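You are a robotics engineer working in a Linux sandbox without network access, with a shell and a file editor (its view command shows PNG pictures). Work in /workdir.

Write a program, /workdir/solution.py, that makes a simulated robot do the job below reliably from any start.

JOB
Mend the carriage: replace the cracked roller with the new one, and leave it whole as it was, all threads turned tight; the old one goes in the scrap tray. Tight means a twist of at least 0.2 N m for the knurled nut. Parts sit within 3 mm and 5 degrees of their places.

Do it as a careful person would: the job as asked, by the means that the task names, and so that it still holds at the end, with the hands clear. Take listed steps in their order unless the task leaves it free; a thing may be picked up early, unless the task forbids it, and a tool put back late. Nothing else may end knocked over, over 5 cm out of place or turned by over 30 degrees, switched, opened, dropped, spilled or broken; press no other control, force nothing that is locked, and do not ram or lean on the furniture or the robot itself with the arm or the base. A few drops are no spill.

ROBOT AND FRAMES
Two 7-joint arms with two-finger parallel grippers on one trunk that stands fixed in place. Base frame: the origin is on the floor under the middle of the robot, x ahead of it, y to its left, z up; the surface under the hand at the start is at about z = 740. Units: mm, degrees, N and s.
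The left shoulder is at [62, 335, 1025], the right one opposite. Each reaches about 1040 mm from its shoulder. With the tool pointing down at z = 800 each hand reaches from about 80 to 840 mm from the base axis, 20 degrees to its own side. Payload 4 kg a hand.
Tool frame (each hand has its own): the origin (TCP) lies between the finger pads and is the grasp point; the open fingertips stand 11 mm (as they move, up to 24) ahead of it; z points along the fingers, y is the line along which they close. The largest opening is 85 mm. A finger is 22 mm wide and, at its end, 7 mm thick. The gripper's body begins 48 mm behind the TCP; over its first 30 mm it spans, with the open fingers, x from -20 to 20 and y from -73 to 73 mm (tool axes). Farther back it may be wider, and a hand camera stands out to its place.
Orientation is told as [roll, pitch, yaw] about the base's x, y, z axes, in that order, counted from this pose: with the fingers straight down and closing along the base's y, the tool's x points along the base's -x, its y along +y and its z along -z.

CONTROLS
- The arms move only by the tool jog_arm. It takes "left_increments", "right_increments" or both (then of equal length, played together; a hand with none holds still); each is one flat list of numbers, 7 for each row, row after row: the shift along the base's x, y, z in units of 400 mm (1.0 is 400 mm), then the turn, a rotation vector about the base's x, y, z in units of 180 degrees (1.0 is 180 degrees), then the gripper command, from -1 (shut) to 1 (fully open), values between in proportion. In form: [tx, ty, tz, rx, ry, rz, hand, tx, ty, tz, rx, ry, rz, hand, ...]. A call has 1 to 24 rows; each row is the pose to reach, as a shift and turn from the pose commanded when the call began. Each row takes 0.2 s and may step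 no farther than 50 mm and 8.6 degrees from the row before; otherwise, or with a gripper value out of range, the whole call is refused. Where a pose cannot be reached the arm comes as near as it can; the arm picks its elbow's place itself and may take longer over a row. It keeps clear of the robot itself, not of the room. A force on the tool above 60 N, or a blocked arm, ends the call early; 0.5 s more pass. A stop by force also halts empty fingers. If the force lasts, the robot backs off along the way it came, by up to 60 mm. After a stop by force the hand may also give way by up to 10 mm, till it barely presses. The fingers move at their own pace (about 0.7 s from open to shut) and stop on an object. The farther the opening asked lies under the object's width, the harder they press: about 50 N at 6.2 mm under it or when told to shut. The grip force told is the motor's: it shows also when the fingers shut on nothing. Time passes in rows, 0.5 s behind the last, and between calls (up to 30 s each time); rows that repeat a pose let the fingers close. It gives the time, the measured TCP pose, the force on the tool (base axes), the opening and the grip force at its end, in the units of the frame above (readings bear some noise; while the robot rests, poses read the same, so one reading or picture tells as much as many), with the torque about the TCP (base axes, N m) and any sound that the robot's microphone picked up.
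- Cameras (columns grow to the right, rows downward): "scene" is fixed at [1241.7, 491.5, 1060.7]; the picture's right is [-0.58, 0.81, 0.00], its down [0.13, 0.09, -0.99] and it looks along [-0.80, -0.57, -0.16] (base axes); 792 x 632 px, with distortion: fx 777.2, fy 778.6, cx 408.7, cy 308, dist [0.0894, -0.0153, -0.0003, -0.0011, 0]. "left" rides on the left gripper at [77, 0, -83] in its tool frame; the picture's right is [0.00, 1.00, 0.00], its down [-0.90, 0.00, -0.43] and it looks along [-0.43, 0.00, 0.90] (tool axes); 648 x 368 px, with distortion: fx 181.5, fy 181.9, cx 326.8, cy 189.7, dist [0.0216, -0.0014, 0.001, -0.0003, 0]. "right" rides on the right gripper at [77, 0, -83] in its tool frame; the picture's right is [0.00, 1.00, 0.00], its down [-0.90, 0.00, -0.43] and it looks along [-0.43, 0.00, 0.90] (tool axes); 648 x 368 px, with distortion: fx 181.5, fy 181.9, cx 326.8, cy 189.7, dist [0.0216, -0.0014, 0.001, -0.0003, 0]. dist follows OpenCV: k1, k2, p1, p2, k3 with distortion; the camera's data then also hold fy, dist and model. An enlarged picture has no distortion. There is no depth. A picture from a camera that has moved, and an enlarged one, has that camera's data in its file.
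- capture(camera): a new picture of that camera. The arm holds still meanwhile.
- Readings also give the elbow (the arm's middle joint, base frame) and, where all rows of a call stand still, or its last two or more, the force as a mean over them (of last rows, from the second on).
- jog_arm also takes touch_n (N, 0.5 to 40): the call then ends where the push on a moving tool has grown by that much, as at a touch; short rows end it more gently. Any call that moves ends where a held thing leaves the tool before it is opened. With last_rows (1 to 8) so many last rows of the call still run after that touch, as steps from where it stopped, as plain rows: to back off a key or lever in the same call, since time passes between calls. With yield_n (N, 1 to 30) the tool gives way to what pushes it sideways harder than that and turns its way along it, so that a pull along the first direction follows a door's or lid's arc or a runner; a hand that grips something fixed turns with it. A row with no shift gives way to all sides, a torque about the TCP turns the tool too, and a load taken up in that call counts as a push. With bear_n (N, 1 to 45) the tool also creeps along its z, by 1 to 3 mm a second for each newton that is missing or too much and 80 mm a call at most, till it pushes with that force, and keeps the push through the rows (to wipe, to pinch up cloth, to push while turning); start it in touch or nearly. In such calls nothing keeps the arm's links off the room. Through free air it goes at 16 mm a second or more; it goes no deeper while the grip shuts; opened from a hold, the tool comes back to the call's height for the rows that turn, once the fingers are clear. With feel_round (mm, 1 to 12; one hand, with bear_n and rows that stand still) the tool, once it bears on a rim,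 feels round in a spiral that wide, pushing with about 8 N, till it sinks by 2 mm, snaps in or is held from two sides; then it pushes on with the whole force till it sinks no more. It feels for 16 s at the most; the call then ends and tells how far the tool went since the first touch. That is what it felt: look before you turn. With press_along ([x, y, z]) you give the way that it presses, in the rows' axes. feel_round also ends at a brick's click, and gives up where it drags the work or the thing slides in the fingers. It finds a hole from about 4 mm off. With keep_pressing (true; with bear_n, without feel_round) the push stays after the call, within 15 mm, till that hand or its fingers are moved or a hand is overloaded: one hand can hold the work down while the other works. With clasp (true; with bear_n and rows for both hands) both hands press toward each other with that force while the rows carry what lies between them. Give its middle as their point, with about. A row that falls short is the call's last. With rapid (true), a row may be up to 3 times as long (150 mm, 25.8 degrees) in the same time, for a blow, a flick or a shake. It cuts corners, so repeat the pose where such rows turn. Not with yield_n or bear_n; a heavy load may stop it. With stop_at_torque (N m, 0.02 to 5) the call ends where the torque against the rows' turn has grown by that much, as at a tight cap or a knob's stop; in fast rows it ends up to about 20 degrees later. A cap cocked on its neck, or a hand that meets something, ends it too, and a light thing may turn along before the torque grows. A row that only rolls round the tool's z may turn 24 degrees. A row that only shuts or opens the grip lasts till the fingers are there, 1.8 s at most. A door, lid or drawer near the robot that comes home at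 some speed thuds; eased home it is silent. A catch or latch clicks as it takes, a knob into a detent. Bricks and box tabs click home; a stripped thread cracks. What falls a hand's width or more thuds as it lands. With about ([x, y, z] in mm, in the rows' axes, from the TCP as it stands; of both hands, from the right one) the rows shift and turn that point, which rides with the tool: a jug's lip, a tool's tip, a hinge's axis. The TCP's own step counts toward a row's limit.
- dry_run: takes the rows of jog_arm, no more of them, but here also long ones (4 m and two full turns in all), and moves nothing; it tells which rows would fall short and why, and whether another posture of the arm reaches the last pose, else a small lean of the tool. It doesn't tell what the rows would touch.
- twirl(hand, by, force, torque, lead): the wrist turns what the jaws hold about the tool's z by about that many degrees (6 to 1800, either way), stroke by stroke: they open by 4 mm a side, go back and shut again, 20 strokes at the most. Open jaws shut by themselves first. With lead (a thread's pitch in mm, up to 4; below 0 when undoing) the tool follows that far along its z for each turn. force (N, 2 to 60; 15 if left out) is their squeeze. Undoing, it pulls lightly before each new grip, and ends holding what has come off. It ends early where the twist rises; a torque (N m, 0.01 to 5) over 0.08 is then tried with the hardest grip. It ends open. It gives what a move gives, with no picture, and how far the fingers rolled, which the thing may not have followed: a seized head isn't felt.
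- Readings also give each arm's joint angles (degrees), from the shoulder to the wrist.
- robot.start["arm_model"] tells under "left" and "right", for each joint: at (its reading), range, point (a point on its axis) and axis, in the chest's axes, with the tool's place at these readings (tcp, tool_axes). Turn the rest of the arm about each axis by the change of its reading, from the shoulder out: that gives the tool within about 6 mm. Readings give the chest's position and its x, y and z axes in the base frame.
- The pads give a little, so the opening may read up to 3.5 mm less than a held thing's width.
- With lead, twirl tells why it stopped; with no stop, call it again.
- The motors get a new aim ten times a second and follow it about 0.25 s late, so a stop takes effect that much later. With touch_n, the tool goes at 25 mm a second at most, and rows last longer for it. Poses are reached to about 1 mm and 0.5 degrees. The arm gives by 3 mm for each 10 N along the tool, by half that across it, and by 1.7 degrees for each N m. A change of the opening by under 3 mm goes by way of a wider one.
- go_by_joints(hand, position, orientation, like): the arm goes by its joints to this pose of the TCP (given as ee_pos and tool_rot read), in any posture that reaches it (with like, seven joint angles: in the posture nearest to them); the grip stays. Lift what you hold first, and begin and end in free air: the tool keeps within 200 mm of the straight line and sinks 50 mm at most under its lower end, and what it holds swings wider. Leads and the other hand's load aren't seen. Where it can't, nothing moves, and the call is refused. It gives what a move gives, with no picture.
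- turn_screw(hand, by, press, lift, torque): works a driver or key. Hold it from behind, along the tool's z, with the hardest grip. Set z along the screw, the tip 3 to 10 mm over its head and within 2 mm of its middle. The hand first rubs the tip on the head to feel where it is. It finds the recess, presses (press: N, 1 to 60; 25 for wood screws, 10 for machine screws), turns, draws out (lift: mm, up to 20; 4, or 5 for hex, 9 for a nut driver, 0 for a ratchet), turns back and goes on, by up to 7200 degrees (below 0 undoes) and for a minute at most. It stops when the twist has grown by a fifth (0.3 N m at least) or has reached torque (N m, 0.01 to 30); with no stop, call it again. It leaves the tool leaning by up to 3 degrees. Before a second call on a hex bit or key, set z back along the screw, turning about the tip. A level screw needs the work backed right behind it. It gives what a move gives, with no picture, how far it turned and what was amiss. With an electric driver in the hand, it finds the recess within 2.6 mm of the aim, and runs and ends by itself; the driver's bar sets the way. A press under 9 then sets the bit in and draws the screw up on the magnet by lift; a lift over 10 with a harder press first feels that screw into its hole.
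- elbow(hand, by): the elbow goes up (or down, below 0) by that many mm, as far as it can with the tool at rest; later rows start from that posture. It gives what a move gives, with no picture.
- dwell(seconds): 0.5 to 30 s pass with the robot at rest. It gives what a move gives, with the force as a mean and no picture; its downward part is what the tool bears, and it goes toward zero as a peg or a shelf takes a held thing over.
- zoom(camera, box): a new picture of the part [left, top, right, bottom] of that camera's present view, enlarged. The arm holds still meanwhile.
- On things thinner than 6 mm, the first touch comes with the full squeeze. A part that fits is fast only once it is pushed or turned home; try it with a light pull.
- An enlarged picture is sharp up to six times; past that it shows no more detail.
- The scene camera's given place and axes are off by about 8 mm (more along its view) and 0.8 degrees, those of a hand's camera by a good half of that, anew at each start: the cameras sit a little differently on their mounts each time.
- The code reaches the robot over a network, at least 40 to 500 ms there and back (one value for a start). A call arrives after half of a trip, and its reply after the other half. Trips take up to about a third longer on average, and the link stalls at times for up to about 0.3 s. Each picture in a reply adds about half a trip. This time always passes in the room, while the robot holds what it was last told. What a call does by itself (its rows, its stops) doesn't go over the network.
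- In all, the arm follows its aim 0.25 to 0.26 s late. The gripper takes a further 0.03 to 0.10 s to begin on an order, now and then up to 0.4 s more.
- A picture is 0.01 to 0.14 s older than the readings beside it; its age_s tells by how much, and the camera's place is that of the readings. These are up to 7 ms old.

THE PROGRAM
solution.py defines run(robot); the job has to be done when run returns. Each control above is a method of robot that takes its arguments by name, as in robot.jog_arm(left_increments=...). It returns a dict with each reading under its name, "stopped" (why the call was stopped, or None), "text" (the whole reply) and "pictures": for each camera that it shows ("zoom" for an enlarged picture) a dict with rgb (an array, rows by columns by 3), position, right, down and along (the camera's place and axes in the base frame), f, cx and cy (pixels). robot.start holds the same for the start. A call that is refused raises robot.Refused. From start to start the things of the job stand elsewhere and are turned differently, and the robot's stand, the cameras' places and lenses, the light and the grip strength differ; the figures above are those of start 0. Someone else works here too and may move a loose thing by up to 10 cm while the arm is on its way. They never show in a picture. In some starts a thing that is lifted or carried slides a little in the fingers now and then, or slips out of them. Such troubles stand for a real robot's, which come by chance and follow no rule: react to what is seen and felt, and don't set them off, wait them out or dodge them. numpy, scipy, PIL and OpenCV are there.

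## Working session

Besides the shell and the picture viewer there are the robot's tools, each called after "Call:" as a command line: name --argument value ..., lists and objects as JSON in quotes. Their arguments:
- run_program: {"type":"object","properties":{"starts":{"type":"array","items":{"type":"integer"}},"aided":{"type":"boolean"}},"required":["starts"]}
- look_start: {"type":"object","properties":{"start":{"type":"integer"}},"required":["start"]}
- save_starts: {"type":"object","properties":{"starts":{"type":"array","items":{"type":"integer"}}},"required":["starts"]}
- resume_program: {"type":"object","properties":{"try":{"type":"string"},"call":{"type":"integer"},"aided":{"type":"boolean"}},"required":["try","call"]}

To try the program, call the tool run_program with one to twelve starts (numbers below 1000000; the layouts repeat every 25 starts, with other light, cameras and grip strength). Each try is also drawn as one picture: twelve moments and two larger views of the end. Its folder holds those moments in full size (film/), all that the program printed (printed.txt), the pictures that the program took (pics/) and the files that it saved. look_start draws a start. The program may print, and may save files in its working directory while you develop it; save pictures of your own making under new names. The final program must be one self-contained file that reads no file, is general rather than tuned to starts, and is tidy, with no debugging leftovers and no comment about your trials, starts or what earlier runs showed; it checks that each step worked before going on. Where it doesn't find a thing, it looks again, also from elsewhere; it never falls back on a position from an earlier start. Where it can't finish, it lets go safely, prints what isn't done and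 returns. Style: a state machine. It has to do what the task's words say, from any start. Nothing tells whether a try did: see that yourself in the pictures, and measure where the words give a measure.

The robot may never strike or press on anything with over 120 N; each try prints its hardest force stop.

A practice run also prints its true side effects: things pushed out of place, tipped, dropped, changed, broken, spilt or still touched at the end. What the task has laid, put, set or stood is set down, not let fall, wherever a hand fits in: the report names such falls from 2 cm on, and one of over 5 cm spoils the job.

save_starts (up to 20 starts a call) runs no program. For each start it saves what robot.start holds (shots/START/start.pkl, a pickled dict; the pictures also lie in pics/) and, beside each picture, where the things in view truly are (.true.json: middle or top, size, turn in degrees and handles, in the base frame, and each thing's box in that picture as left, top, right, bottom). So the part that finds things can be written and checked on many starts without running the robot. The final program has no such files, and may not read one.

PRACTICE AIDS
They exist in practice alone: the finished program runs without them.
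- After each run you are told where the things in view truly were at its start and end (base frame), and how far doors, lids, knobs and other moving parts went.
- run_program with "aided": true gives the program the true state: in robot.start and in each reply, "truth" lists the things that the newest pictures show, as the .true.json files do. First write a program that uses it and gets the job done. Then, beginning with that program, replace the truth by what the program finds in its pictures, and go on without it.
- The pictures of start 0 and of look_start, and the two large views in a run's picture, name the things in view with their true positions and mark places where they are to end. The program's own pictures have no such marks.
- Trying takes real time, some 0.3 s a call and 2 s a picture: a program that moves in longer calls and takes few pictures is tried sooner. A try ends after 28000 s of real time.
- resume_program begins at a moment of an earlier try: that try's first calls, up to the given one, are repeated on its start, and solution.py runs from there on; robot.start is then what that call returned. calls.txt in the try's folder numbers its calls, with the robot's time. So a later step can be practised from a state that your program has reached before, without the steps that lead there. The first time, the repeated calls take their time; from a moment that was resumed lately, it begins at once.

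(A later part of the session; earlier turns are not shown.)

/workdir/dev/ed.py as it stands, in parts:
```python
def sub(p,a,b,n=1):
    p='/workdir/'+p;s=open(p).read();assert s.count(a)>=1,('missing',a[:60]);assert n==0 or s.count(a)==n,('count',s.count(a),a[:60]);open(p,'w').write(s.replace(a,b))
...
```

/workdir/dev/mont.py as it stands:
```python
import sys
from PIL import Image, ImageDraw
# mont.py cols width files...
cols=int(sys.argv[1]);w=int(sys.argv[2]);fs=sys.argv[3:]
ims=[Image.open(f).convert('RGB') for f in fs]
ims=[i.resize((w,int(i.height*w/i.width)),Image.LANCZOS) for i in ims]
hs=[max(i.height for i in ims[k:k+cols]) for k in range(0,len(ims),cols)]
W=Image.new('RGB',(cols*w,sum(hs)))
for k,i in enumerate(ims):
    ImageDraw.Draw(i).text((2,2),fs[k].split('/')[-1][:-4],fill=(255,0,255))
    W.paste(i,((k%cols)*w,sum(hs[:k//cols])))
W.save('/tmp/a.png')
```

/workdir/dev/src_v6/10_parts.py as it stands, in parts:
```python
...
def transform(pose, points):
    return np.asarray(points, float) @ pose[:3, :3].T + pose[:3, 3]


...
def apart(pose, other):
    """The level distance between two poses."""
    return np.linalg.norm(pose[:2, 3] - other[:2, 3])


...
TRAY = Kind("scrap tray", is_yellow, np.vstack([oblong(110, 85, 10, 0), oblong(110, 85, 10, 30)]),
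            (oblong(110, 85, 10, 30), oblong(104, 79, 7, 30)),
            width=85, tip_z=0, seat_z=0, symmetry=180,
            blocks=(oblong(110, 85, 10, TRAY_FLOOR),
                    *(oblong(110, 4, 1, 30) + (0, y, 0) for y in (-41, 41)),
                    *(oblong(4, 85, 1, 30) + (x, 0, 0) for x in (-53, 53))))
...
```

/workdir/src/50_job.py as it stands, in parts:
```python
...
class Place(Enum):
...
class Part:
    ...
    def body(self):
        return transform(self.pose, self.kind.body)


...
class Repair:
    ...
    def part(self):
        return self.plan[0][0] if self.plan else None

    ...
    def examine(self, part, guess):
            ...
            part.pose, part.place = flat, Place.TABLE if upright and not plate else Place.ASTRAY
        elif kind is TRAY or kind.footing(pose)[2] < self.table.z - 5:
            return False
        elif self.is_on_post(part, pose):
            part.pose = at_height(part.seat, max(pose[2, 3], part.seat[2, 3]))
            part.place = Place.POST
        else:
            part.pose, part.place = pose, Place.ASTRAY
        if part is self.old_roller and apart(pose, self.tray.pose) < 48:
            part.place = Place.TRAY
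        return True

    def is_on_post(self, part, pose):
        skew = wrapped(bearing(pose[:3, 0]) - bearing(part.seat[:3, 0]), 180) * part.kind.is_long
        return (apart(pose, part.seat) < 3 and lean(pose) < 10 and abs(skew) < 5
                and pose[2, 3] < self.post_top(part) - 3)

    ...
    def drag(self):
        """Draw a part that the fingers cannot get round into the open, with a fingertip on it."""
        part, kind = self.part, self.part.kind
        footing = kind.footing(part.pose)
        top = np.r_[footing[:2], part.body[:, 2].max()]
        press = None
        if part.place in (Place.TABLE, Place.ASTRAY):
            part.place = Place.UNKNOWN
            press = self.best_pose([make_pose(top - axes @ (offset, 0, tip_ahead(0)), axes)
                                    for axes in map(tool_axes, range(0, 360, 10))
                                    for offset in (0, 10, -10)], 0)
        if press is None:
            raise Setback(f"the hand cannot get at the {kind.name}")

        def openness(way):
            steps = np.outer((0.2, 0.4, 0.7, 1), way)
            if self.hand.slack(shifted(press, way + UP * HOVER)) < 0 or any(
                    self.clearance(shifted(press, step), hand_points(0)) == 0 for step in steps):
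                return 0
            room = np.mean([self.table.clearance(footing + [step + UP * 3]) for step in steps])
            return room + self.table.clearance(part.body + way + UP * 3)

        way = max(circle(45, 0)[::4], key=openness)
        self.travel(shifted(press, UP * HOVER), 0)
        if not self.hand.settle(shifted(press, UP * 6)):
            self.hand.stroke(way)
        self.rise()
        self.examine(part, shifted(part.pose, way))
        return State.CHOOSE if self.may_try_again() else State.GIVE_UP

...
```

Call:
run_program --starts '[300,301]' --aided true

```text
start 300: the program ran to its end; ended at 1645 s after 748 calls; force stops 0; side effects: none; picture: runs/031_start300/film.png
truly, at the start (base frame, mm): roller middle [822.0, -137.0, 747.0], turned -26.0 degrees; brass collar middle [668.0, -80.0, 789.0], turned -180.0 degrees; roller middle [572.0, -80.0, 775.0], turned -180.0 degrees; brass collar middle [572.0, -80.0, 789.0], turned -180.0 degrees; roller middle [668.0, -134.0, 775.0], turned -180.0 degrees; brass collar middle [668.0, -134.0, 789.0], turned -180.0 degrees; roller middle [572.0, -134.0, 775.0], turned -180.0 degrees; brass collar middle [572.0, -134.0, 789.0], turned -180.0 degrees; carriage cover middle [620.0, -107.0, 804.0], turned -180.0 degrees; belt clamp middle [620.0, -107.0, 817.0], turned -180.0 degrees; knurled nut middle [647.0, -107.0, 830.0], turned -180.0 degrees; thread cap middle [647.0, -107.0, 852.0], turned -180.0 degrees; knurled nut middle [593.0, -107.0, 830.0], turned -180.0 degrees; thread cap middle [593.0, -107.0, 852.0], turned -180.0 degrees; cracked roller middle [668.0, -80.0, 775.0], turned -180.0 degrees; scrap tray top [432.0, 37.0, 744.0], turned -86.0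 degrees
truly, at the end (base frame, mm): roller middle [668.0, -79.0, 775.0], turned -124.0 degrees; brass collar middle [462.0, 69.0, 751.0], turned 156.0 degrees; roller middle [572.0, -80.0, 775.0], turned -180.0 degrees; brass collar middle [572.0, -80.0, 789.0], turned -180.0 degrees; roller middle [668.0, -134.0, 775.0], turned -180.0 degrees; brass collar middle [668.0, -134.0, 789.0], turned -180.0 degrees; roller middle [572.0, -134.0, 775.0], turned -180.0 degrees; brass collar middle [572.0, -134.0, 789.0], turned -180.0 degrees; carriage cover middle [620.0, 6.0, 748.0], turned -180.0 degrees; belt clamp middle [440.0, -136.0, 745.0], turned -180.0 degrees; knurled nut middle [589.0, 90.0, 748.0], turned 61.0 degrees; thread cap middle [524.0, 74.0, 748.0], turned 180.0 degrees; knurled nut middle [447.0, -72.0, 748.0], turned 2.0 degrees; thread cap middle [546.0, 126.0, 748.0], turned -169.0 degrees; cracked roller middle [475.0, 38.0, 751.0], turned 134.0 degrees; scrap tray top [475.0, 39.0, 744.0], turned -86.0 degrees
lift: stopped in row 7 (right hand): the held thing left the tool; the commanded pose is now the measured one
park: injected
inventory: the new roller is not in view
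offer: injected
inventory: the brass collar is not in view
inventory: the brass collar is not in view
Not done: the brass collar is tipped over or lying on something, to be put in the carriage.
Not done: the cover is on the table, to be put in the carriage.
Not done: the belt clamp is on the table, to be put in the carriage.
Not done: the knurled nut is on the table, to be put in the carriage.
Not done: the knurled nut is on the table, to be put in the carriage.
Not done: the thread cap is on the table, to be put in the carriage.
Not done: the thread cap is on the table, to be put in the carriage.

start 301: the program ran to its end; ended at 1350 s after 642 calls; force stops 0; side effects: none; picture: runs/031_start301/film.png
truly, at the start (base frame, mm): roller middle [846.0, -64.0, 747.0], turned 114.0 degrees; brass collar middle [718.0, -80.0, 789.0], turned -180.0 degrees; roller middle [622.0, -80.0, 775.0], turned -180.0 degrees; brass collar middle [622.0, -80.0, 789.0], turned -180.0 degrees; roller middle [718.0, -134.0, 775.0], turned -180.0 degrees; brass collar middle [718.0, -134.0, 789.0], turned -180.0 degrees; roller middle [622.0, -134.0, 775.0], turned -180.0 degrees; brass collar middle [622.0, -134.0, 789.0], turned -180.0 degrees; carriage cover middle [670.0, -107.0, 804.0], turned -180.0 degrees; belt clamp middle [670.0, -107.0, 817.0], turned -180.0 degrees; knurled nut middle [697.0, -107.0, 830.0], turned -180.0 degrees; thread cap middle [697.0, -107.0, 852.0], turned -180.0 degrees; knurled nut middle [643.0, -107.0, 830.0], turned -180.0 degrees; thread cap middle [643.0, -107.0, 852.0], turned -180.0 degrees; cracked roller middle [718.0, -80.0, 775.0], turned -180.0 degrees; scrap tray top [480.0, 4.0, 744.0], turned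 164.0 degrees
truly, at the end (base frame, mm): roller middle [718.0, -80.0, 775.0], turned 19.0 degrees; brass collar middle [489.0, 4.0, 751.0], turned -180.0 degrees; roller middle [622.0, -80.0, 775.0], turned -180.0 degrees; brass collar middle [622.0, -80.0, 789.0], turned -180.0 degrees; roller middle [718.0, -134.0, 775.0], turned -180.0 degrees; brass collar middle [718.0, -134.0, 789.0], turned -180.0 degrees; roller middle [622.0, -134.0, 775.0], turned -180.0 degrees; brass collar middle [622.0, -134.0, 789.0], turned -180.0 degrees; carriage cover middle [646.0, 8.0, 748.0], turned 180.0 degrees; belt clamp middle [516.0, -171.0, 745.0], turned -180.0 degrees; knurled nut middle [493.0, 102.0, 748.0], turned 60.0 degrees; thread cap middle [594.0, 81.0, 748.0], turned -150.0 degrees; knurled nut middle [500.0, -104.0, 748.0], turned 61.0 degrees; thread cap middle [554.0, 103.0, 748.0], turned -180.0 degrees; cracked roller middle [520.0, 4.0, 751.0], turned -176.0 degrees; scrap tray top [522.0, 4.0, 744.0], turned 164.0 degrees
park: injected
offer: injected
inventory: the brass collar is not in view
inventory: the brass collar is not in view
drag: the hand cannot get at the brass collar
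Not done: the brass collar is not found, to be put in the carriage.
Not done: the cover is on the table, to be put in the carriage.
Not done: the belt clamp is on the table, to be put in the carriage.
Not done: the knurled nut is on the table, to be put in the carriage.
Not done: the knurled nut is on the table, to be put in the carriage.
Not done: the thread cap is on the table, to be put in the carriage.
Not done: the thread cap is on the table, to be put in the carriage.
```

```bash
cd /workdir; for s in 300 301; do echo == $s; sed -n '/DROP brass/,$p' runs/031_start$s/log.txt | grep -E "DROP|ANY|STATE drag|PRINT [a-z]" | cut -c1-150; done; python3 dev/mont.py 4 400 $(ls runs/031_start300/pics/*zoom.png | sort -V | tail -4) $(ls runs/031_start301/pics/*zoom.png | sort -V | tail -4)
```

```text
== 300
DROP brass collar
PRINT offer: injected
    ANY4 cover [620.6   5.7 748.7] yaw 0.1 lean 0.4 moved [0.6 1.7 0.7] q 0.95 col 1.00 err [ 0.6 -0.3  0.7] -180.0 0
PRINT inventory: the brass collar is not in view
    ANY4 cover [620.5   5.8 748.7] yaw 0.1 lean 0.3 moved [0.5 1.8 0.7] q 0.96 col 1.00 err [ 0.5 -0.2  0.7] -180.0 0
    ANY4 brass collar [419.   68.9 751.2] yaw 0.0 lean 0.5 moved [-1.   0.9  0.2] q 0.98 col 1.00 err [ 0.  -0.1  0.2] 155.0 0
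STATE drag brass collar ASTRAY TABLE
    ANY4 brass collar [471.   69.5 752.6] yaw 102.9 lean 112.7 moved [7.  0.6 2. ] q 0.03 col 1.00 err [9.  0.5 1.6] 156.0 0
    ANY4 scrap tray [475.6  38.8 754.8] yaw 94.4 lean 0.1 moved [-0.4  2.8 -0.2] q 0.97 col 0.93 err [ 0.6 -0.2 10.8] -86.0 None
    ANY4 cover [620.6   5.9 748.2] yaw 0.1 lean 0.3 moved [0.6 1.9 0.2] q 0.97 col 1.00 err [ 0.6 -0.1  0.2] -180.0 0
    ANY3 brass collar [ 329.7 -407.   750.1] yaw 84.5 lean 95.5 moved [5.7 5.  3.1] q 0.22 col 0.32 err [-242.3 -273.   -38.9] -180.0 0
    ANY4 brass collar [418.9  84.3 759.1] yaw 62.1 lean 90.1 moved [-0.1 15.3  8.5] q 0.03 col 0.00 err [-43.1  15.3   8.1] 156.0 0
PRINT inventory: the brass collar is not in view
    ANY4 cover [620.5   5.9 748.4] yaw 0.1 lean 0.5 moved [0.5 1.9 0.4] q 0.95 col 1.00 err [ 0.5 -0.1  0.4] -180.0 0
    ANY4 brass collar [462.   69.1 751.2] yaw -0.0 lean 0.6 moved [2.  1.1 0.2] q 0.98 col 1.00 err [0.  0.1 0.2] 156.0 0
    ANY4 cracked roller [474.7  37.8 751.5] yaw 0.0 lean 2.0 moved [-1.3  1.8  0.5] q 0.98 col 0.89 err [-0.3 -0.2  0.5] 134.0 0
== 301
DROP brass collar
PRINT offer: injected
    ANY4 cover [645.1   8.3 748.3] yaw -0.1 lean 0.1 moved [1.1 0.3 0.3] q 0.95 col 1.00 err [ 0.1 -0.7  0.3] -180.0 0
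PRINT inventory: the brass collar is not in view
    ANY4 cover [645.2   8.3 748.2] yaw -0.1 lean 0.2 moved [1.2 0.3 0.2] q 0.95 col 1.00 err [ 0.2 -0.7  0.2] -180.0 0
    ANY4 brass collar [446.2   3.6 751. ] yaw 0.0 lean 1.0 moved [ 2.2 -0.4  0.1] q 0.95 col 0.91 err [ 0.2 -0.4  0. ] -180.0 0
STATE drag brass collar ASTRAY TABLE
    ANY4 brass collar [491.2   3.6 750.6] yaw -0.0 lean 0.0 moved [0. 0. 0.] q 0.00 col 0.00 err [ 2.2 -0.4 -0.4] -180.0 0
    ANY4 scrap tray [521.6   4.  754.4] yaw 164.2 lean 0.2 moved [-2.4  0.  -0.6] q 0.97 col 0.86 err [-0.4  0.  10.4] 164.0 None
    ANY4 cover [646.1   8.3 748.4] yaw -0.5 lean 0.3 moved [2.1 0.3 0.4] q 0.94 col 1.00 err [0.1 0.3 0.4] 180.0 0
    ANY4 brass collar [452.6  13.1 756.5] yaw 74.1 lean 86.7 moved [6.4 9.5 5.9] q 0.00 col 0.00 err [-36.4   9.1   5.5] -180.0 0
    ANY4 brass collar [ 852.2 -257.2  757.2] yaw 124.0 lean 79.1 moved [-15.8   4.8  10.2] q 0.06 col 0.00 err [ 134.2 -123.2  -31.8] -180.0 0
PRINT inventory: the brass collar is not in view
    ANY4 cover [646.1   8.3 748.5] yaw -0.6 lean 0.2 moved [2.1 0.3 0.5] q 0.94 col 1.00 err [0.1 0.3 0.5] 180.0 0
    ANY4 brass collar [467.   -9.8 755. ] yaw 74.0 lean 86.0 moved [ -5.    2.2 -10. ] q 0.25 col 0.97 err [-22.  -13.8   4. ] -180.0 0
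    ANY4 brass collar [457.   -1.5 761.7] yaw 66.0 lean 89.3 moved [10.7 -5.1 11.1] q 0.31 col 0.38 err [-32.   -5.5  10.7] -180.0 0
    ANY4 brass collar [466.7 -31.9 763.6] yaw 154.2 lean 90.0 moved [ -1.3 -15.9  12.6] q 0.30 col 0.24 err [-22.3 -35.9  12.6] -180.0 0
    ANY4 brass collar [484.8  48.4 759.8] yaw 58.7 lean 87.4 moved [0.8 0.4 8.8] q 0.26 col 0.97 err [-4.2 44.4  8.8] -180.0 0
    ANY4 brass collar [489.2   4.3 751. ] yaw -0.0 lean 0.7 moved [  5.2  -3.7 -14. ] q 0.95 col 0.89 err [0.2 0.3 0. ] -180.0 0
STATE drag brass collar TABLE SEAT
PRINT drag: the hand cannot get at the brass collar
```

View /tmp/a.png

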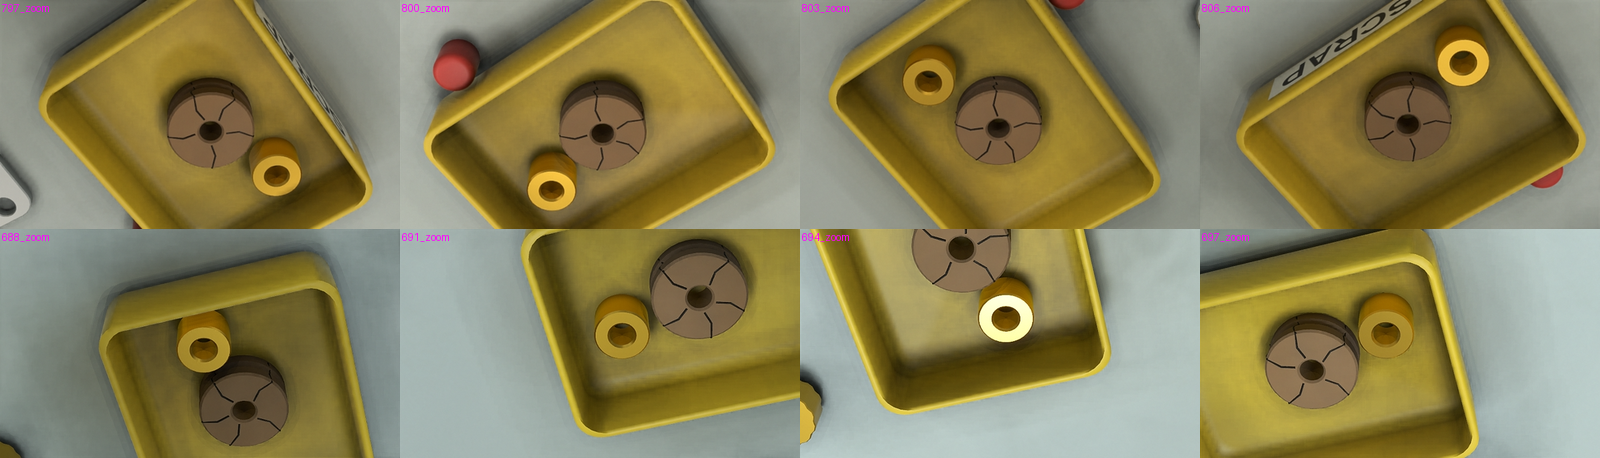

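```bash
cd /workdir && python3 - <<'EOF'
exec(open('dev/ed.py').read())
J='src/50_job.py'
sub(J,"if part is self.old_roller and apart(pose, self.tray.pose) < 48:","if part is self.old_roller and self.is_in_tray(part):")
sub(J,'''    def is_on_post(self''','''    def is_in_tray(self, part):
        offset = transform(np.linalg.inv(self.tray.pose), part.body.mean(0))
        return np.all(np.abs(offset[:2]) < TRAY.body[:, :2].max(0))

    def is_on_post(self''')
sub(J,'''        if part.place in (Place.TABLE, Place.ASTRAY):
            part.place = Place.UNKNOWN
            press =''','''        if part.place in (Place.TABLE, Place.ASTRAY) and not self.is_in_tray(part):
            part.place = Place.UNKNOWN
            press =''')
EOF
sh dev/build.sh final && python3 dev/names.py; cp -r src dev/src_v7; diff -r dev/src_v6 src
```

```text
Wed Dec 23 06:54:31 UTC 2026
unused globals ['run']
unknown attrs ['Refused', 'dry_run', 'elbow', 'fun', 'integers', 'jog_arm', 'start', 'value', 'x', 'zoom']
unused methods [] unread attrs set()
long lines []
diff -r dev/src_v6/30_table.py src/30_table.py
64a65,69
>     def plate_at(self, point, blocks):
>         """The thickness of a thin plate among these blocks that lies at this point, else zero."""
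>         top = self.tops(blocks)[self.footprint([point])].max(initial=0)
>         return top if top < 8 else 0.0
> 
diff -r dev/src_v6/50_job.py src/50_job.py
87a88
>         self.second_search = False
198a200
>         self.second_search = bool(lost) and not self.second_search
246,247c248,253
<         """The views with all else of the part's colour blanked out."""
<         alike = [other.body for other in self.others(part) if other.kind.colour is part.kind.colour]
---
>         """The views with all else of the part's colour blanked out.
> 
>         For a second search the large things stay in view, as the part may lie on one.
>         """
>         alike = [other.body for other in self.others(part) if other.kind.colour is part.kind.colour
>                  and not (self.second_search and other.kind.is_long)]
265,266c271,272
<         kind = part.kind
<         self.table.raise_heights(self.blocks(without=part))
---
>         kind, blocks = part.kind, self.blocks(without=part)
>         self.table.raise_heights(blocks)
278,280c284,288
<         flat = settled_on(self.table.z, views, kind, pose)
<         if part.pose is None and (flat is None or lean(flat) > 45):
<             return False    # a part that has not been handled stands on the table
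---
>         plate = self.table.plate_at(kind.footing(pose), blocks)
>         flat = settled_on(self.table.z + plate, views, kind, pose)
>         upright = flat is not None and lean(flat) < 45
>         if part.pose is None and not upright:
>             return False    # a part that has not been handled stands upright
282c290
<             part.pose, part.place = flat, Place.TABLE if lean(flat) < 45 else Place.ASTRAY
---
>             part.pose, part.place = flat, Place.TABLE if upright and not plate else Place.ASTRAY
290c298
<         if part is self.old_roller and apart(pose, self.tray.pose) < 48:
---
>         if part is self.old_roller and self.is_in_tray(part):
293a302,305
>     def is_in_tray(self, part):
>         offset = transform(np.linalg.inv(self.tray.pose), part.body.mean(0))
>         return np.all(np.abs(offset[:2]) < TRAY.body[:, :2].max(0))
> 
502c514
<         if part.place in (Place.TABLE, Place.ASTRAY):
---
>         if part.place in (Place.TABLE, Place.ASTRAY) and not self.is_in_tray(part):
512c524,525
<             if any(self.clearance(shifted(press, step), hand_points(0)) == 0 for step in steps):
---
>             if self.hand.slack(shifted(press, way + UP * HOVER)) < 0 or any(
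>                     self.clearance(shifted(press, step), hand_points(0)) == 0 for step in steps):
795c808,809
<         self.rise()
---
>         with suppress(Setback):
>             self.rise()
```

Call:
run_program --starts '[310,311,312,313,314,315,316,317,318,319,320,321]'

```text
start 310: the program ran to its end; ended at 1132 s after 573 calls; force stops 0; side effects: none; picture: runs/032_start310/film.png
truly, at the start (base frame, mm): roller middle [552.0, -173.0, 747.0], turned -80.0 degrees; brass collar middle [668.0, -80.0, 789.0], turned -180.0 degrees; roller middle [572.0, -80.0, 775.0], turned -180.0 degrees; brass collar middle [572.0, -80.0, 789.0], turned -180.0 degrees; roller middle [668.0, -134.0, 775.0], turned -180.0 degrees; roller middle [572.0, -134.0, 775.0], turned -180.0 degrees; brass collar middle [572.0, -134.0, 789.0], turned -180.0 degrees; carriage cover middle [620.0, -107.0, 804.0], turned -180.0 degrees; belt clamp middle [620.0, -107.0, 817.0], turned -180.0 degrees; knurled nut middle [647.0, -107.0, 830.0], turned -180.0 degrees; thread cap middle [647.0, -107.0, 852.0], turned -180.0 degrees; knurled nut middle [593.0, -107.0, 830.0], turned -180.0 degrees; thread cap middle [593.0, -107.0, 852.0], turned -180.0 degrees; cracked roller middle [668.0, -80.0, 775.0], turned -180.0 degrees; scrap tray top [427.0, -150.0, 744.0], turned -158.0 degrees; leaflet middle [557.0, -383.0, 873.0], turned 174.0 degrees
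truly, at the end (base frame, mm): roller middle [668.0, -80.0, 775.0], turned -120.0 degrees; brass collar middle [668.0, -80.0, 789.0], turned -180.0 degrees; roller middle [572.0, -80.0, 775.0], turned -180.0 degrees; brass collar middle [572.0, -80.0, 789.0], turned -180.0 degrees; roller middle [668.0, -134.0, 775.0], turned -180.0 degrees; roller middle [572.0, -134.0, 775.0], turned -180.0 degrees; brass collar middle [572.0, -134.0, 789.0], turned -180.0 degrees; carriage cover middle [621.0, -107.0, 804.0], turned 180.0 degrees; belt clamp middle [620.0, -106.0, 817.0], turned 180.0 degrees; knurled nut middle [647.0, -107.0, 830.0], turned 42.0 degrees; thread cap middle [647.0, -107.0, 852.0], turned 180.0 degrees; knurled nut middle [593.0, -107.0, 830.0], turned 54.0 degrees; thread cap middle [593.0, -107.0, 852.0], turned 180.0 degrees; cracked roller middle [427.0, -150.0, 751.0], turned -119.0 degrees; scrap tray top [427.0, -150.0, 744.0], turned -158.0 degrees; scrap tray middle [427.0, -150.0, 755.0], turned -158.0 degrees
A knurled nut is tightened to 0.3 N m.
grasp: the knurled nut is not where it was
A knurled nut is tightened to 0.3 N m.
The carriage is mended; the cracked roller is in the scrap tray.

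start 311: the program ran to its end; ended at 1298 s after 554 calls; force stops 0; side effects: none; picture: runs/032_start311/film.png
truly, at the start (base frame, mm): roller middle [845.0, -100.0, 747.0], turned 158.0 degrees; brass collar middle [668.0, -80.0, 789.0], turned 180.0 degrees; roller middle [572.0, -80.0, 775.0], turned -180.0 degrees; brass collar middle [572.0, -80.0, 789.0], turned 180.0 degrees; roller middle [668.0, -134.0, 775.0], turned -180.0 degrees; brass collar middle [668.0, -134.0, 789.0], turned 180.0 degrees; roller middle [572.0, -134.0, 775.0], turned -180.0 degrees; brass collar middle [572.0, -134.0, 789.0], turned 180.0 degrees; carriage cover middle [620.0, -107.0, 804.0], turned -180.0 degrees; belt clamp middle [620.0, -107.0, 817.0], turned -180.0 degrees; knurled nut middle [647.0, -107.0, 830.0], turned -180.0 degrees; thread cap middle [647.0, -107.0, 852.0], turned -180.0 degrees; knurled nut middle [593.0, -107.0, 830.0], turned 180.0 degrees; thread cap middle [593.0, -107.0, 852.0], turned -180.0 degrees; cracked roller middle [668.0, -80.0, 775.0], turned -180.0 degrees; scrap tray top [405.0, -12.0, 744.0], turned -159.0 degrees
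truly, at the end (base frame, mm): roller middle [668.0, -80.0, 775.0], turned -152.0 degrees; brass collar middle [668.0, -80.0, 789.0], turned 170.0 degrees; roller middle [572.0, -80.0, 775.0], turned -180.0 degrees; brass collar middle [572.0, -80.0, 789.0], turned 180.0 degrees; roller middle [668.0, -134.0, 775.0], turned -180.0 degrees; brass collar middle [668.0, -134.0, 789.0], turned 180.0 degrees; roller middle [572.0, -134.0, 775.0], turned -180.0 degrees; brass collar middle [572.0, -134.0, 789.0], turned 180.0 degrees; carriage cover middle [621.0, -107.0, 804.0], turned 180.0 degrees; belt clamp middle [620.0, -106.0, 817.0], turned 180.0 degrees; knurled nut middle [647.0, -107.0, 830.0], turned 42.0 degrees; thread cap middle [647.0, -107.0, 852.0], turned -179.0 degrees; knurled nut middle [593.0, -107.0, 830.0], turned 14.0 degrees; thread cap middle [593.0, -107.0, 852.0], turned 180.0 degrees; cracked roller middle [407.0, -12.0, 751.0], turned -120.0 degrees; scrap tray top [405.0, -11.0, 744.0], turned -159.0 degrees
A knurled nut is tightened to 0.3 N m.
A knurled nut is tightened to 0.3 N m.
The carriage is mended; the cracked roller is in the scrap tray.

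start 312: the program ran to its end; ended at 1160 s after 566 calls; force stops 0; side effects: none; picture: runs/032_start312/film.png
truly, at the start (base frame, mm): roller middle [811.0, -201.0, 747.0], turned 144.0 degrees; brass collar middle [668.0, -130.0, 789.0], turned 180.0 degrees; roller middle [572.0, -130.0, 775.0], turned -180.0 degrees; brass collar middle [572.0, -130.0, 789.0], turned 180.0 degrees; roller middle [668.0, -184.0, 775.0], turned -180.0 degrees; brass collar middle [668.0, -184.0, 789.0], turned 180.0 degrees; roller middle [572.0, -184.0, 775.0], turned -180.0 degrees; brass collar middle [572.0, -184.0, 789.0], turned 180.0 degrees; carriage cover middle [620.0, -157.0, 804.0], turned -180.0 degrees; belt clamp middle [620.0, -157.0, 817.0], turned -180.0 degrees; knurled nut middle [647.0, -157.0, 830.0], turned -180.0 degrees; thread cap middle [647.0, -157.0, 852.0], turned -180.0 degrees; knurled nut middle [593.0, -157.0, 830.0], turned 180.0 degrees; thread cap middle [593.0, -157.0, 852.0], turned -180.0 degrees; cracked roller middle [668.0, -130.0, 775.0], turned -180.0 degrees; scrap tray top [338.0, -81.0, 744.0], turned 147.0 degrees
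truly, at the end (base frame, mm): roller middle [668.0, -130.0, 775.0], turned 24.0 degrees; brass collar middle [668.0, -130.0, 789.0], turned -180.0 degrees; roller middle [572.0, -130.0, 775.0], turned -180.0 degrees; brass collar middle [572.0, -130.0, 789.0], turned 180.0 degrees; roller middle [668.0, -184.0, 775.0], turned -180.0 degrees; brass collar middle [668.0, -184.0, 789.0], turned 180.0 degrees; roller middle [572.0, -184.0, 775.0], turned -180.0 degrees; brass collar middle [572.0, -184.0, 789.0], turned 180.0 degrees; carriage cover middle [620.0, -156.0, 804.0], turned 180.0 degrees; belt clamp middle [620.0, -156.0, 817.0], turned 180.0 degrees; knurled nut middle [647.0, -157.0, 830.0], turned 36.0 degrees; thread cap middle [647.0, -157.0, 852.0], turned -170.0 degrees; knurled nut middle [593.0, -157.0, 830.0], turned 51.0 degrees; thread cap middle [593.0, -157.0, 852.0], turned 179.0 degrees; cracked roller middle [339.0, -80.0, 751.0], turned -173.0 degrees; scrap tray top [339.0, -81.0, 744.0], turned 147.0 degrees
grasp: the knurled nut is not where it was
A knurled nut is tightened to 0.26 N m.
A knurled nut is tightened to 0.3 N m.
The carriage is mended; the cracked roller is in the scrap tray.

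start 313: the program ran to its end; ended at 1064 s after 520 calls; force stops 0; side effects: none; picture: runs/032_start313/film.png
truly, at the start (base frame, mm): roller middle [470.0, 28.0, 747.0], turned -145.0 degrees; brass collar middle [668.0, -30.0, 789.0], turned -180.0 degrees; roller middle [572.0, -30.0, 775.0], turned -180.0 degrees; brass collar middle [572.0, -30.0, 789.0], turned -180.0 degrees; roller middle [668.0, -84.0, 775.0], turned -180.0 degrees; brass collar middle [668.0, -84.0, 789.0], turned -180.0 degrees; roller middle [572.0, -84.0, 775.0], turned -180.0 degrees; brass collar middle [572.0, -84.0, 789.0], turned -180.0 degrees; carriage cover middle [620.0, -57.0, 804.0], turned -180.0 degrees; belt clamp middle [620.0, -57.0, 817.0], turned -180.0 degrees; knurled nut middle [647.0, -57.0, 830.0], turned -180.0 degrees; thread cap middle [647.0, -57.0, 852.0], turned -180.0 degrees; knurled nut middle [593.0, -57.0, 830.0], turned -180.0 degrees; thread cap middle [593.0, -57.0, 852.0], turned -180.0 degrees; cracked roller middle [668.0, -30.0, 775.0], turned -180.0 degrees; scrap tray top [395.0, -88.0, 744.0], turned -139.0 degrees
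truly, at the end (base frame, mm): roller middle [668.0, -29.0, 775.0], turned 135.0 degrees; brass collar middle [668.0, -29.0, 789.0], turned -170.0 degrees; roller middle [572.0, -30.0, 775.0], turned -180.0 degrees; brass collar middle [572.0, -30.0, 789.0], turned -180.0 degrees; roller middle [668.0, -84.0, 775.0], turned -180.0 degrees; brass collar middle [668.0, -84.0, 789.0], turned -180.0 degrees; roller middle [572.0, -84.0, 775.0], turned -180.0 degrees; brass collar middle [572.0, -84.0, 789.0], turned -180.0 degrees; carriage cover middle [621.0, -57.0, 804.0], turned 180.0 degrees; belt clamp middle [621.0, -57.0, 817.0], turned 180.0 degrees; knurled nut middle [647.0, -57.0, 830.0], turned 42.0 degrees; thread cap middle [647.0, -57.0, 852.0], turned -180.0 degrees; knurled nut middle [593.0, -57.0, 830.0], turned 97.0 degrees; thread cap middle [593.0, -57.0, 852.0], turned -179.0 degrees; cracked roller middle [394.0, -88.0, 751.0], turned -99.0 degrees; scrap tray top [394.0, -88.0, 744.0], turned -139.0 degrees
A knurled nut is tightened to 0.3 N m.
A knurled nut is tightened to 0.3 N m.
The carriage is mended; the cracked roller is in the scrap tray.

start 314: the program ran to its end; ended at 1087 s after 525 calls; force stops 0; side effects: none; picture: runs/032_start314/film.png
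truly, at the start (base frame, mm): roller middle [672.0, 40.0, 747.0], turned -25.0 degrees; brass collar middle [668.0, -80.0, 789.0], turned -180.0 degrees; roller middle [572.0, -80.0, 775.0], turned -180.0 degrees; brass collar middle [572.0, -80.0, 789.0], turned -180.0 degrees; roller middle [668.0, -134.0, 775.0], turned -180.0 degrees; brass collar middle [668.0, -134.0, 789.0], turned -180.0 degrees; roller middle [572.0, -134.0, 775.0], turned -180.0 degrees; brass collar middle [572.0, -134.0, 789.0], turned -180.0 degrees; carriage cover middle [620.0, -107.0, 804.0], turned -180.0 degrees; belt clamp middle [620.0, -107.0, 817.0], turned -180.0 degrees; knurled nut middle [647.0, -107.0, 830.0], turned -180.0 degrees; thread cap middle [647.0, -107.0, 852.0], turned -180.0 degrees; knurled nut middle [593.0, -107.0, 830.0], turned -180.0 degrees; thread cap middle [593.0, -107.0, 852.0], turned -180.0 degrees; cracked roller middle [668.0, -80.0, 775.0], turned -180.0 degrees; scrap tray top [416.0, -104.0, 744.0], turned -144.0 degrees
truly, at the end (base frame, mm): roller middle [668.0, -80.0, 775.0], turned 165.0 degrees; brass collar middle [668.0, -79.0, 789.0], turned -30.0 degrees; roller middle [572.0, -80.0, 775.0], turned -180.0 degrees; brass collar middle [572.0, -80.0, 789.0], turned -180.0 degrees; roller middle [668.0, -134.0, 775.0], turned -180.0 degrees; brass collar middle [668.0, -134.0, 789.0], turned -180.0 degrees; roller middle [572.0, -134.0, 775.0], turned -180.0 degrees; brass collar middle [572.0, -134.0, 789.0], turned -180.0 degrees; carriage cover middle [621.0, -107.0, 804.0], turned 180.0 degrees; belt clamp middle [621.0, -106.0, 817.0], turned 180.0 degrees; knurled nut middle [647.0, -107.0, 830.0], turned 43.0 degrees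; thread cap middle [647.0, -107.0, 852.0], turned 172.0 degrees; knurled nut middle [593.0, -107.0, 830.0], turned 90.0 degrees; thread cap middle [593.0, -107.0, 852.0], turned 180.0 degrees; cracked roller middle [416.0, -103.0, 751.0], turned -105.0 degrees; scrap tray top [417.0, -104.0, 744.0], turned -144.0 degrees
A knurled nut is tightened to 0.3 N m.
A knurled nut is tightened to 0.3 N m.
The carriage is mended; the cracked roller is in the scrap tray.

start 315: the program ran to its end; ended at 1177 s after 585 calls; force stops 0; side effects: none; picture: runs/032_start315/film.png
truly, at the start (base frame, mm): roller middle [517.0, 61.0, 747.0], turned -50.0 degrees; brass collar middle [668.0, -80.0, 789.0], turned -180.0 degrees; roller middle [572.0, -80.0, 775.0], turned -180.0 degrees; brass collar middle [572.0, -80.0, 789.0], turned -180.0 degrees; roller middle [668.0, -134.0, 775.0], turned -180.0 degrees; brass collar middle [668.0, -134.0, 789.0], turned -180.0 degrees; roller middle [572.0, -134.0, 775.0], turned -180.0 degrees; brass collar middle [572.0, -134.0, 789.0], turned -180.0 degrees; carriage cover middle [620.0, -107.0, 804.0], turned -180.0 degrees; belt clamp middle [620.0, -107.0, 817.0], turned -180.0 degrees; knurled nut middle [647.0, -107.0, 830.0], turned -180.0 degrees; thread cap middle [647.0, -107.0, 852.0], turned -180.0 degrees; knurled nut middle [593.0, -107.0, 830.0], turned -180.0 degrees; thread cap middle [593.0, -107.0, 852.0], turned -180.0 degrees; cracked roller middle [668.0, -80.0, 775.0], turned -180.0 degrees; scrap tray top [416.0, -40.0, 744.0], turned -158.0 degrees
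truly, at the end (base frame, mm): roller middle [668.0, -80.0, 775.0], turned 70.0 degrees; brass collar middle [668.0, -80.0, 789.0], turned 146.0 degrees; roller middle [572.0, -80.0, 775.0], turned -180.0 degrees; brass collar middle [572.0, -80.0, 789.0], turned -180.0 degrees; roller middle [668.0, -134.0, 775.0], turned -180.0 degrees; brass collar middle [668.0, -134.0, 789.0], turned -180.0 degrees; roller middle [572.0, -134.0, 775.0], turned -180.0 degrees; brass collar middle [572.0, -134.0, 789.0], turned -180.0 degrees; carriage cover middle [621.0, -107.0, 804.0], turned 180.0 degrees; belt clamp middle [621.0, -107.0, 817.0], turned 180.0 degrees; knurled nut middle [647.0, -107.0, 830.0], turned 45.0 degrees; thread cap middle [647.0, -107.0, 852.0], turned -149.0 degrees; knurled nut middle [593.0, -107.0, 830.0], turned 4.0 degrees; thread cap middle [593.0, -107.0, 852.0], turned -173.0 degrees; cracked roller middle [419.0, -42.0, 751.0], turned -128.0 degrees; scrap tray top [417.0, -40.0, 744.0], turned -158.0 degrees
park: stopped in row 1 (right hand): the held thing left the tool; the commanded pose is now the measured one
A knurled nut is tightened to 0.3 N m.
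A knurled nut is tightened to 0.26 N m.
The carriage is mended; the cracked roller is in the scrap tray.

start 316: the program ran to its end; ended at 1373 s after 636 calls; force stops 0; side effects: none; picture: runs/032_start316/film.png
truly, at the start (base frame, mm): roller middle [774.0, -14.0, 747.0], turned -2.0 degrees; brass collar middle [668.0, -30.0, 789.0], turned -180.0 degrees; roller middle [572.0, -30.0, 775.0], turned -180.0 degrees; brass collar middle [572.0, -30.0, 789.0], turned -180.0 degrees; roller middle [668.0, -84.0, 775.0], turned -180.0 degrees; brass collar middle [668.0, -84.0, 789.0], turned -180.0 degrees; roller middle [572.0, -84.0, 775.0], turned -180.0 degrees; brass collar middle [572.0, -84.0, 789.0], turned -180.0 degrees; carriage cover middle [620.0, -57.0, 804.0], turned -180.0 degrees; belt clamp middle [620.0, -57.0, 817.0], turned -180.0 degrees; knurled nut middle [647.0, -57.0, 830.0], turned -180.0 degrees; thread cap middle [647.0, -57.0, 852.0], turned -180.0 degrees; knurled nut middle [593.0, -57.0, 830.0], turned -180.0 degrees; thread cap middle [593.0, -57.0, 852.0], turned -180.0 degrees; cracked roller middle [668.0, -30.0, 775.0], turned -180.0 degrees; scrap tray top [439.0, -51.0, 744.0], turned 161.0 degrees
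truly, at the end (base frame, mm): roller middle [668.0, -30.0, 775.0], turned -2.0 degrees; brass collar middle [668.0, -30.0, 789.0], turned 140.0 degrees; roller middle [572.0, -30.0, 775.0], turned -180.0 degrees; brass collar middle [572.0, -30.0, 789.0], turned -180.0 degrees; roller middle [668.0, -84.0, 775.0], turned -180.0 degrees; brass collar middle [668.0, -84.0, 789.0], turned -180.0 degrees; roller middle [572.0, -84.0, 775.0], turned -180.0 degrees; brass collar middle [572.0, -84.0, 789.0], turned -180.0 degrees; carriage cover middle [620.0, -56.0, 804.0], turned 180.0 degrees; belt clamp middle [620.0, -56.0, 817.0], turned 180.0 degrees; knurled nut middle [647.0, -57.0, 830.0], turned 29.0 degrees; thread cap middle [647.0, -57.0, 852.0], turned -169.0 degrees; knurled nut middle [593.0, -57.0, 830.0], turned 44.0 degrees; thread cap middle [593.0, -57.0, 852.0], turned 180.0 degrees; cracked roller middle [440.0, -50.0, 751.0], turned -159.0 degrees; scrap tray top [439.0, -51.0, 744.0], turned 161.0 degrees
grasp: the fingers did not close on the cover
A knurled nut is tightened to 0.26 N m.
lift: stopped in row 3 (right hand): the held thing left the tool; the commanded pose is now the measured one
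A knurled nut is tightened to 0.3 N m.
The carriage is mended; the cracked roller is in the scrap tray.

start 317: the program ran to its end; ended at 1262 s after 532 calls; force stops 0; side effects: none; picture: runs/032_start317/film.png
truly, at the start (base frame, mm): roller middle [568.0, 28.0, 747.0], turned -59.0 degrees; brass collar middle [668.0, -80.0, 789.0], turned 180.0 degrees; roller middle [572.0, -80.0, 775.0], turned -180.0 degrees; brass collar middle [572.0, -80.0, 789.0], turned 180.0 degrees; roller middle [668.0, -134.0, 775.0], turned -180.0 degrees; brass collar middle [668.0, -134.0, 789.0], turned 180.0 degrees; roller middle [572.0, -134.0, 775.0], turned -180.0 degrees; carriage cover middle [620.0, -107.0, 804.0], turned -180.0 degrees; belt clamp middle [620.0, -107.0, 817.0], turned -180.0 degrees; knurled nut middle [647.0, -107.0, 830.0], turned -180.0 degrees; thread cap middle [647.0, -107.0, 852.0], turned -180.0 degrees; knurled nut middle [593.0, -107.0, 830.0], turned 180.0 degrees; thread cap middle [593.0, -107.0, 852.0], turned -180.0 degrees; cracked roller middle [668.0, -80.0, 775.0], turned -180.0 degrees; scrap tray top [323.0, -81.0, 744.0], turned -153.0 degrees; leaflet middle [566.0, -420.0, 873.0], turned 178.0 degrees
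truly, at the end (base frame, mm): roller middle [668.0, -80.0, 775.0], turned -159.0 degrees; brass collar middle [668.0, -80.0, 789.0], turned 170.0 degrees; roller middle [572.0, -80.0, 775.0], turned -180.0 degrees; brass collar middle [572.0, -80.0, 789.0], turned 180.0 degrees; roller middle [668.0, -134.0, 775.0], turned -180.0 degrees; brass collar middle [668.0, -134.0, 789.0], turned 180.0 degrees; roller middle [572.0, -134.0, 775.0], turned -180.0 degrees; brass collar middle [572.0, -134.0, 789.0], turned 180.0 degrees; carriage cover middle [620.0, -107.0, 804.0], turned 180.0 degrees; belt clamp middle [620.0, -106.0, 817.0], turned 180.0 degrees; knurled nut middle [647.0, -107.0, 830.0], turned 40.0 degrees; thread cap middle [647.0, -107.0, 852.0], turned -179.0 degrees; knurled nut middle [593.0, -107.0, 830.0], turned 90.0 degrees; thread cap middle [593.0, -107.0, 852.0], turned -180.0 degrees; cracked roller middle [322.0, -81.0, 751.0], turned -114.0 degrees; scrap tray top [323.0, -81.0, 744.0], turned -153.0 degrees
A knurled nut is tightened to 0.3 N m.
A knurled nut is tightened to 0.3 N m.
The carriage is mended; the cracked roller is in the scrap tray.

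start 318: the program ran to its end; ended at 1354 s after 571 calls; force stops 0; side effects: none; picture: runs/032_start318/film.png
truly, at the start (base frame, mm): roller middle [831.0, 157.0, 747.0], turned -162.0 degrees; brass collar middle [668.0, -30.0, 789.0], turned -180.0 degrees; roller middle [572.0, -30.0, 775.0], turned -180.0 degrees; brass collar middle [572.0, -30.0, 789.0], turned -180.0 degrees; roller middle [668.0, -84.0, 775.0], turned -180.0 degrees; brass collar middle [668.0, -84.0, 789.0], turned -180.0 degrees; roller middle [572.0, -84.0, 775.0], turned -180.0 degrees; brass collar middle [572.0, -84.0, 789.0], turned -180.0 degrees; carriage cover middle [620.0, -57.0, 804.0], turned -180.0 degrees; belt clamp middle [620.0, -57.0, 817.0], turned -180.0 degrees; knurled nut middle [647.0, -57.0, 830.0], turned -180.0 degrees; thread cap middle [647.0, -57.0, 852.0], turned -180.0 degrees; knurled nut middle [593.0, -57.0, 830.0], turned -180.0 degrees; thread cap middle [593.0, -57.0, 852.0], turned -180.0 degrees; cracked roller middle [668.0, -30.0, 775.0], turned -180.0 degrees; scrap tray top [405.0, -22.0, 744.0], turned -161.0 degrees
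truly, at the end (base frame, mm): roller middle [668.0, -30.0, 775.0], turned 58.0 degrees; brass collar middle [668.0, -29.0, 789.0], turned 170.0 degrees; roller middle [572.0, -30.0, 775.0], turned -180.0 degrees; brass collar middle [572.0, -30.0, 789.0], turned -180.0 degrees; roller middle [668.0, -84.0, 775.0], turned -180.0 degrees; brass collar middle [668.0, -84.0, 789.0], turned -180.0 degrees; roller middle [572.0, -84.0, 775.0], turned -180.0 degrees; brass collar middle [572.0, -84.0, 789.0], turned -180.0 degrees; carriage cover middle [621.0, -56.0, 804.0], turned 180.0 degrees; belt clamp middle [621.0, -57.0, 817.0], turned 180.0 degrees; knurled nut middle [647.0, -57.0, 830.0], turned 44.0 degrees; thread cap middle [647.0, -57.0, 852.0], turned -170.0 degrees; knurled nut middle [593.0, -57.0, 830.0], turned -47.0 degrees; thread cap middle [593.0, -57.0, 852.0], turned 170.0 degrees; cracked roller middle [404.0, -22.0, 751.0], turned -122.0 degrees; scrap tray top [405.0, -22.0, 744.0], turned -161.0 degrees
A knurled nut is tightened to 0.26 N m.
A knurled nut is tightened to 0.24 N m.
The carriage is mended; the cracked roller is in the scrap tray.

start 319: the program ran to its end; ended at 1465 s after 700 calls; force stops 0; side effects: none; picture: runs/032_start319/film.png
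truly, at the start (base frame, mm): roller middle [762.0, 39.0, 747.0], turned -180.0 degrees; brass collar middle [668.0, -30.0, 789.0], turned -180.0 degrees; roller middle [572.0, -30.0, 775.0], turned -180.0 degrees; brass collar middle [572.0, -30.0, 789.0], turned -180.0 degrees; roller middle [668.0, -84.0, 775.0], turned -180.0 degrees; brass collar middle [668.0, -84.0, 789.0], turned -180.0 degrees; roller middle [572.0, -84.0, 775.0], turned -180.0 degrees; brass collar middle [572.0, -84.0, 789.0], turned -180.0 degrees; carriage cover middle [620.0, -57.0, 804.0], turned -180.0 degrees; belt clamp middle [620.0, -57.0, 817.0], turned -180.0 degrees; knurled nut middle [647.0, -57.0, 830.0], turned -180.0 degrees; thread cap middle [647.0, -57.0, 852.0], turned -180.0 degrees; knurled nut middle [593.0, -57.0, 830.0], turned -180.0 degrees; thread cap middle [593.0, -57.0, 852.0], turned -180.0 degrees; cracked roller middle [668.0, -30.0, 775.0], turned -180.0 degrees; scrap tray top [441.0, -11.0, 744.0], turned 166.0 degrees
truly, at the end (base frame, mm): roller middle [668.0, -29.0, 775.0], turned -175.0 degrees; brass collar middle [668.0, -30.0, 789.0], turned -170.0 degrees; roller middle [572.0, -30.0, 775.0], turned -180.0 degrees; brass collar middle [572.0, -30.0, 789.0], turned -180.0 degrees; roller middle [668.0, -84.0, 775.0], turned -180.0 degrees; brass collar middle [668.0, -84.0, 789.0], turned -180.0 degrees; roller middle [572.0, -84.0, 775.0], turned -180.0 degrees; brass collar middle [572.0, -84.0, 789.0], turned -180.0 degrees; carriage cover middle [620.0, -56.0, 804.0], turned 180.0 degrees; belt clamp middle [620.0, -56.0, 817.0], turned 180.0 degrees; knurled nut middle [647.0, -57.0, 830.0], turned 48.0 degrees; thread cap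 middle [647.0, -57.0, 852.0], turned -179.0 degrees; knurled nut middle [593.0, -57.0, 830.0], turned 86.0 degrees; thread cap middle [593.0, -57.0, 852.0], turned -169.0 degrees; cracked roller middle [441.0, -13.0, 751.0], turned -156.0 degrees; scrap tray top [441.0, -10.0, 744.0], turned 166.0 degrees
grasp: the fingers did not close on the new roller
offer: stopped in row 1 (right hand): the held thing left the tool; the commanded pose is now the measured one
A knurled nut is tightened to 0.3 N m.
A knurled nut is tightened to 0.3 N m.
The carriage is mended; the cracked roller is in the scrap tray.

start 320: the program ran to its end; ended at 1350 s after 598 calls; force stops 0; side effects: none; picture: runs/032_start320/film.png
truly, at the start (base frame, mm): roller middle [863.0, 160.0, 747.0], turned 59.0 degrees; brass collar middle [718.0, -80.0, 789.0], turned -180.0 degrees; roller middle [622.0, -80.0, 775.0], turned -180.0 degrees; brass collar middle [622.0, -80.0, 789.0], turned -180.0 degrees; roller middle [718.0, -134.0, 775.0], turned -180.0 degrees; brass collar middle [718.0, -134.0, 789.0], turned -180.0 degrees; roller middle [622.0, -134.0, 775.0], turned -180.0 degrees; brass collar middle [622.0, -134.0, 789.0], turned -180.0 degrees; carriage cover middle [670.0, -107.0, 804.0], turned -180.0 degrees; belt clamp middle [670.0, -107.0, 817.0], turned -180.0 degrees; knurled nut middle [697.0, -107.0, 830.0], turned -180.0 degrees; thread cap middle [697.0, -107.0, 852.0], turned -180.0 degrees; knurled nut middle [643.0, -107.0, 830.0], turned -180.0 degrees; thread cap middle [643.0, -107.0, 852.0], turned -180.0 degrees; cracked roller middle [718.0, -80.0, 775.0], turned -180.0 degrees; scrap tray top [378.0, -125.0, 744.0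], turned -179.0 degrees
truly, at the end (base frame, mm): roller middle [718.0, -80.0, 775.0], turned -101.0 degrees; brass collar middle [718.0, -80.0, 789.0], turned -180.0 degrees; roller middle [622.0, -80.0, 775.0], turned -180.0 degrees; brass collar middle [622.0, -80.0, 789.0], turned -180.0 degrees; roller middle [718.0, -134.0, 775.0], turned -180.0 degrees; brass collar middle [718.0, -134.0, 789.0], turned -180.0 degrees; roller middle [622.0, -134.0, 775.0], turned -180.0 degrees; brass collar middle [622.0, -134.0, 789.0], turned -180.0 degrees; carriage cover middle [671.0, -107.0, 804.0], turned 180.0 degrees; belt clamp middle [670.0, -107.0, 817.0], turned 180.0 degrees; knurled nut middle [697.0, -107.0, 830.0], turned 45.0 degrees; thread cap middle [697.0, -107.0, 852.0], turned 171.0 degrees; knurled nut middle [643.0, -107.0, 830.0], turned 88.0 degrees; thread cap middle [643.0, -107.0, 852.0], turned -180.0 degrees; cracked roller middle [378.0, -125.0, 751.0], turned -139.0 degrees; scrap tray top [378.0, -125.0, 744.0], turned -179.0 degrees
A knurled nut is tightened to 0.3 N m.
A knurled nut is tightened to 0.3 N m.
grasp: the thread cap is not where it was
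The carriage is mended; the cracked roller is in the scrap tray.

start 321: the program ran to its end; ended at 1086 s after 526 calls; force stops 0; side effects: none; picture: runs/032_start321/film.png
truly, at the start (base frame, mm): roller middle [730.0, 1.0, 747.0], turned 165.0 degrees; brass collar middle [668.0, -30.0, 789.0], turned -180.0 degrees; roller middle [572.0, -30.0, 775.0], turned -180.0 degrees; brass collar middle [572.0, -30.0, 789.0], turned -180.0 degrees; roller middle [668.0, -84.0, 775.0], turned -180.0 degrees; brass collar middle [668.0, -84.0, 789.0], turned -180.0 degrees; roller middle [572.0, -84.0, 775.0], turned -180.0 degrees; brass collar middle [572.0, -84.0, 789.0], turned -180.0 degrees; carriage cover middle [620.0, -57.0, 804.0], turned -180.0 degrees; belt clamp middle [620.0, -57.0, 817.0], turned -180.0 degrees; knurled nut middle [647.0, -57.0, 830.0], turned -180.0 degrees; thread cap middle [647.0, -57.0, 852.0], turned -180.0 degrees; knurled nut middle [593.0, -57.0, 830.0], turned -180.0 degrees; thread cap middle [593.0, -57.0, 852.0], turned -180.0 degrees; cracked roller middle [668.0, -30.0, 775.0], turned -180.0 degrees; scrap tray top [407.0, -38.0, 744.0], turned -147.0 degrees
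truly, at the end (base frame, mm): roller middle [668.0, -30.0, 775.0], turned 45.0 degrees; brass collar middle [668.0, -30.0, 789.0], turned 160.0 degrees; roller middle [572.0, -30.0, 775.0], turned -180.0 degrees; brass collar middle [572.0, -30.0, 789.0], turned -180.0 degrees; roller middle [668.0, -84.0, 775.0], turned -180.0 degrees; brass collar middle [668.0, -84.0, 789.0], turned -180.0 degrees; roller middle [572.0, -84.0, 775.0], turned -180.0 degrees; brass collar middle [572.0, -84.0, 789.0], turned -180.0 degrees; carriage cover middle [621.0, -57.0, 804.0], turned -180.0 degrees; belt clamp middle [621.0, -57.0, 817.0], turned 179.0 degrees; knurled nut middle [647.0, -57.0, 830.0], turned 43.0 degrees; thread cap middle [647.0, -57.0, 852.0], turned -180.0 degrees; knurled nut middle [593.0, -57.0, 830.0], turned -13.0 degrees; thread cap middle [593.0, -57.0, 852.0], turned -180.0 degrees; cracked roller middle [407.0, -38.0, 751.0], turned -107.0 degrees; scrap tray top [407.0, -38.0, 744.0], turned -147.0 degrees
A knurled nut is tightened to 0.3 N m.
A knurled nut is tightened to 0.3 N m.
The carriage is mended; the cracked roller is in the scrap tray.
```

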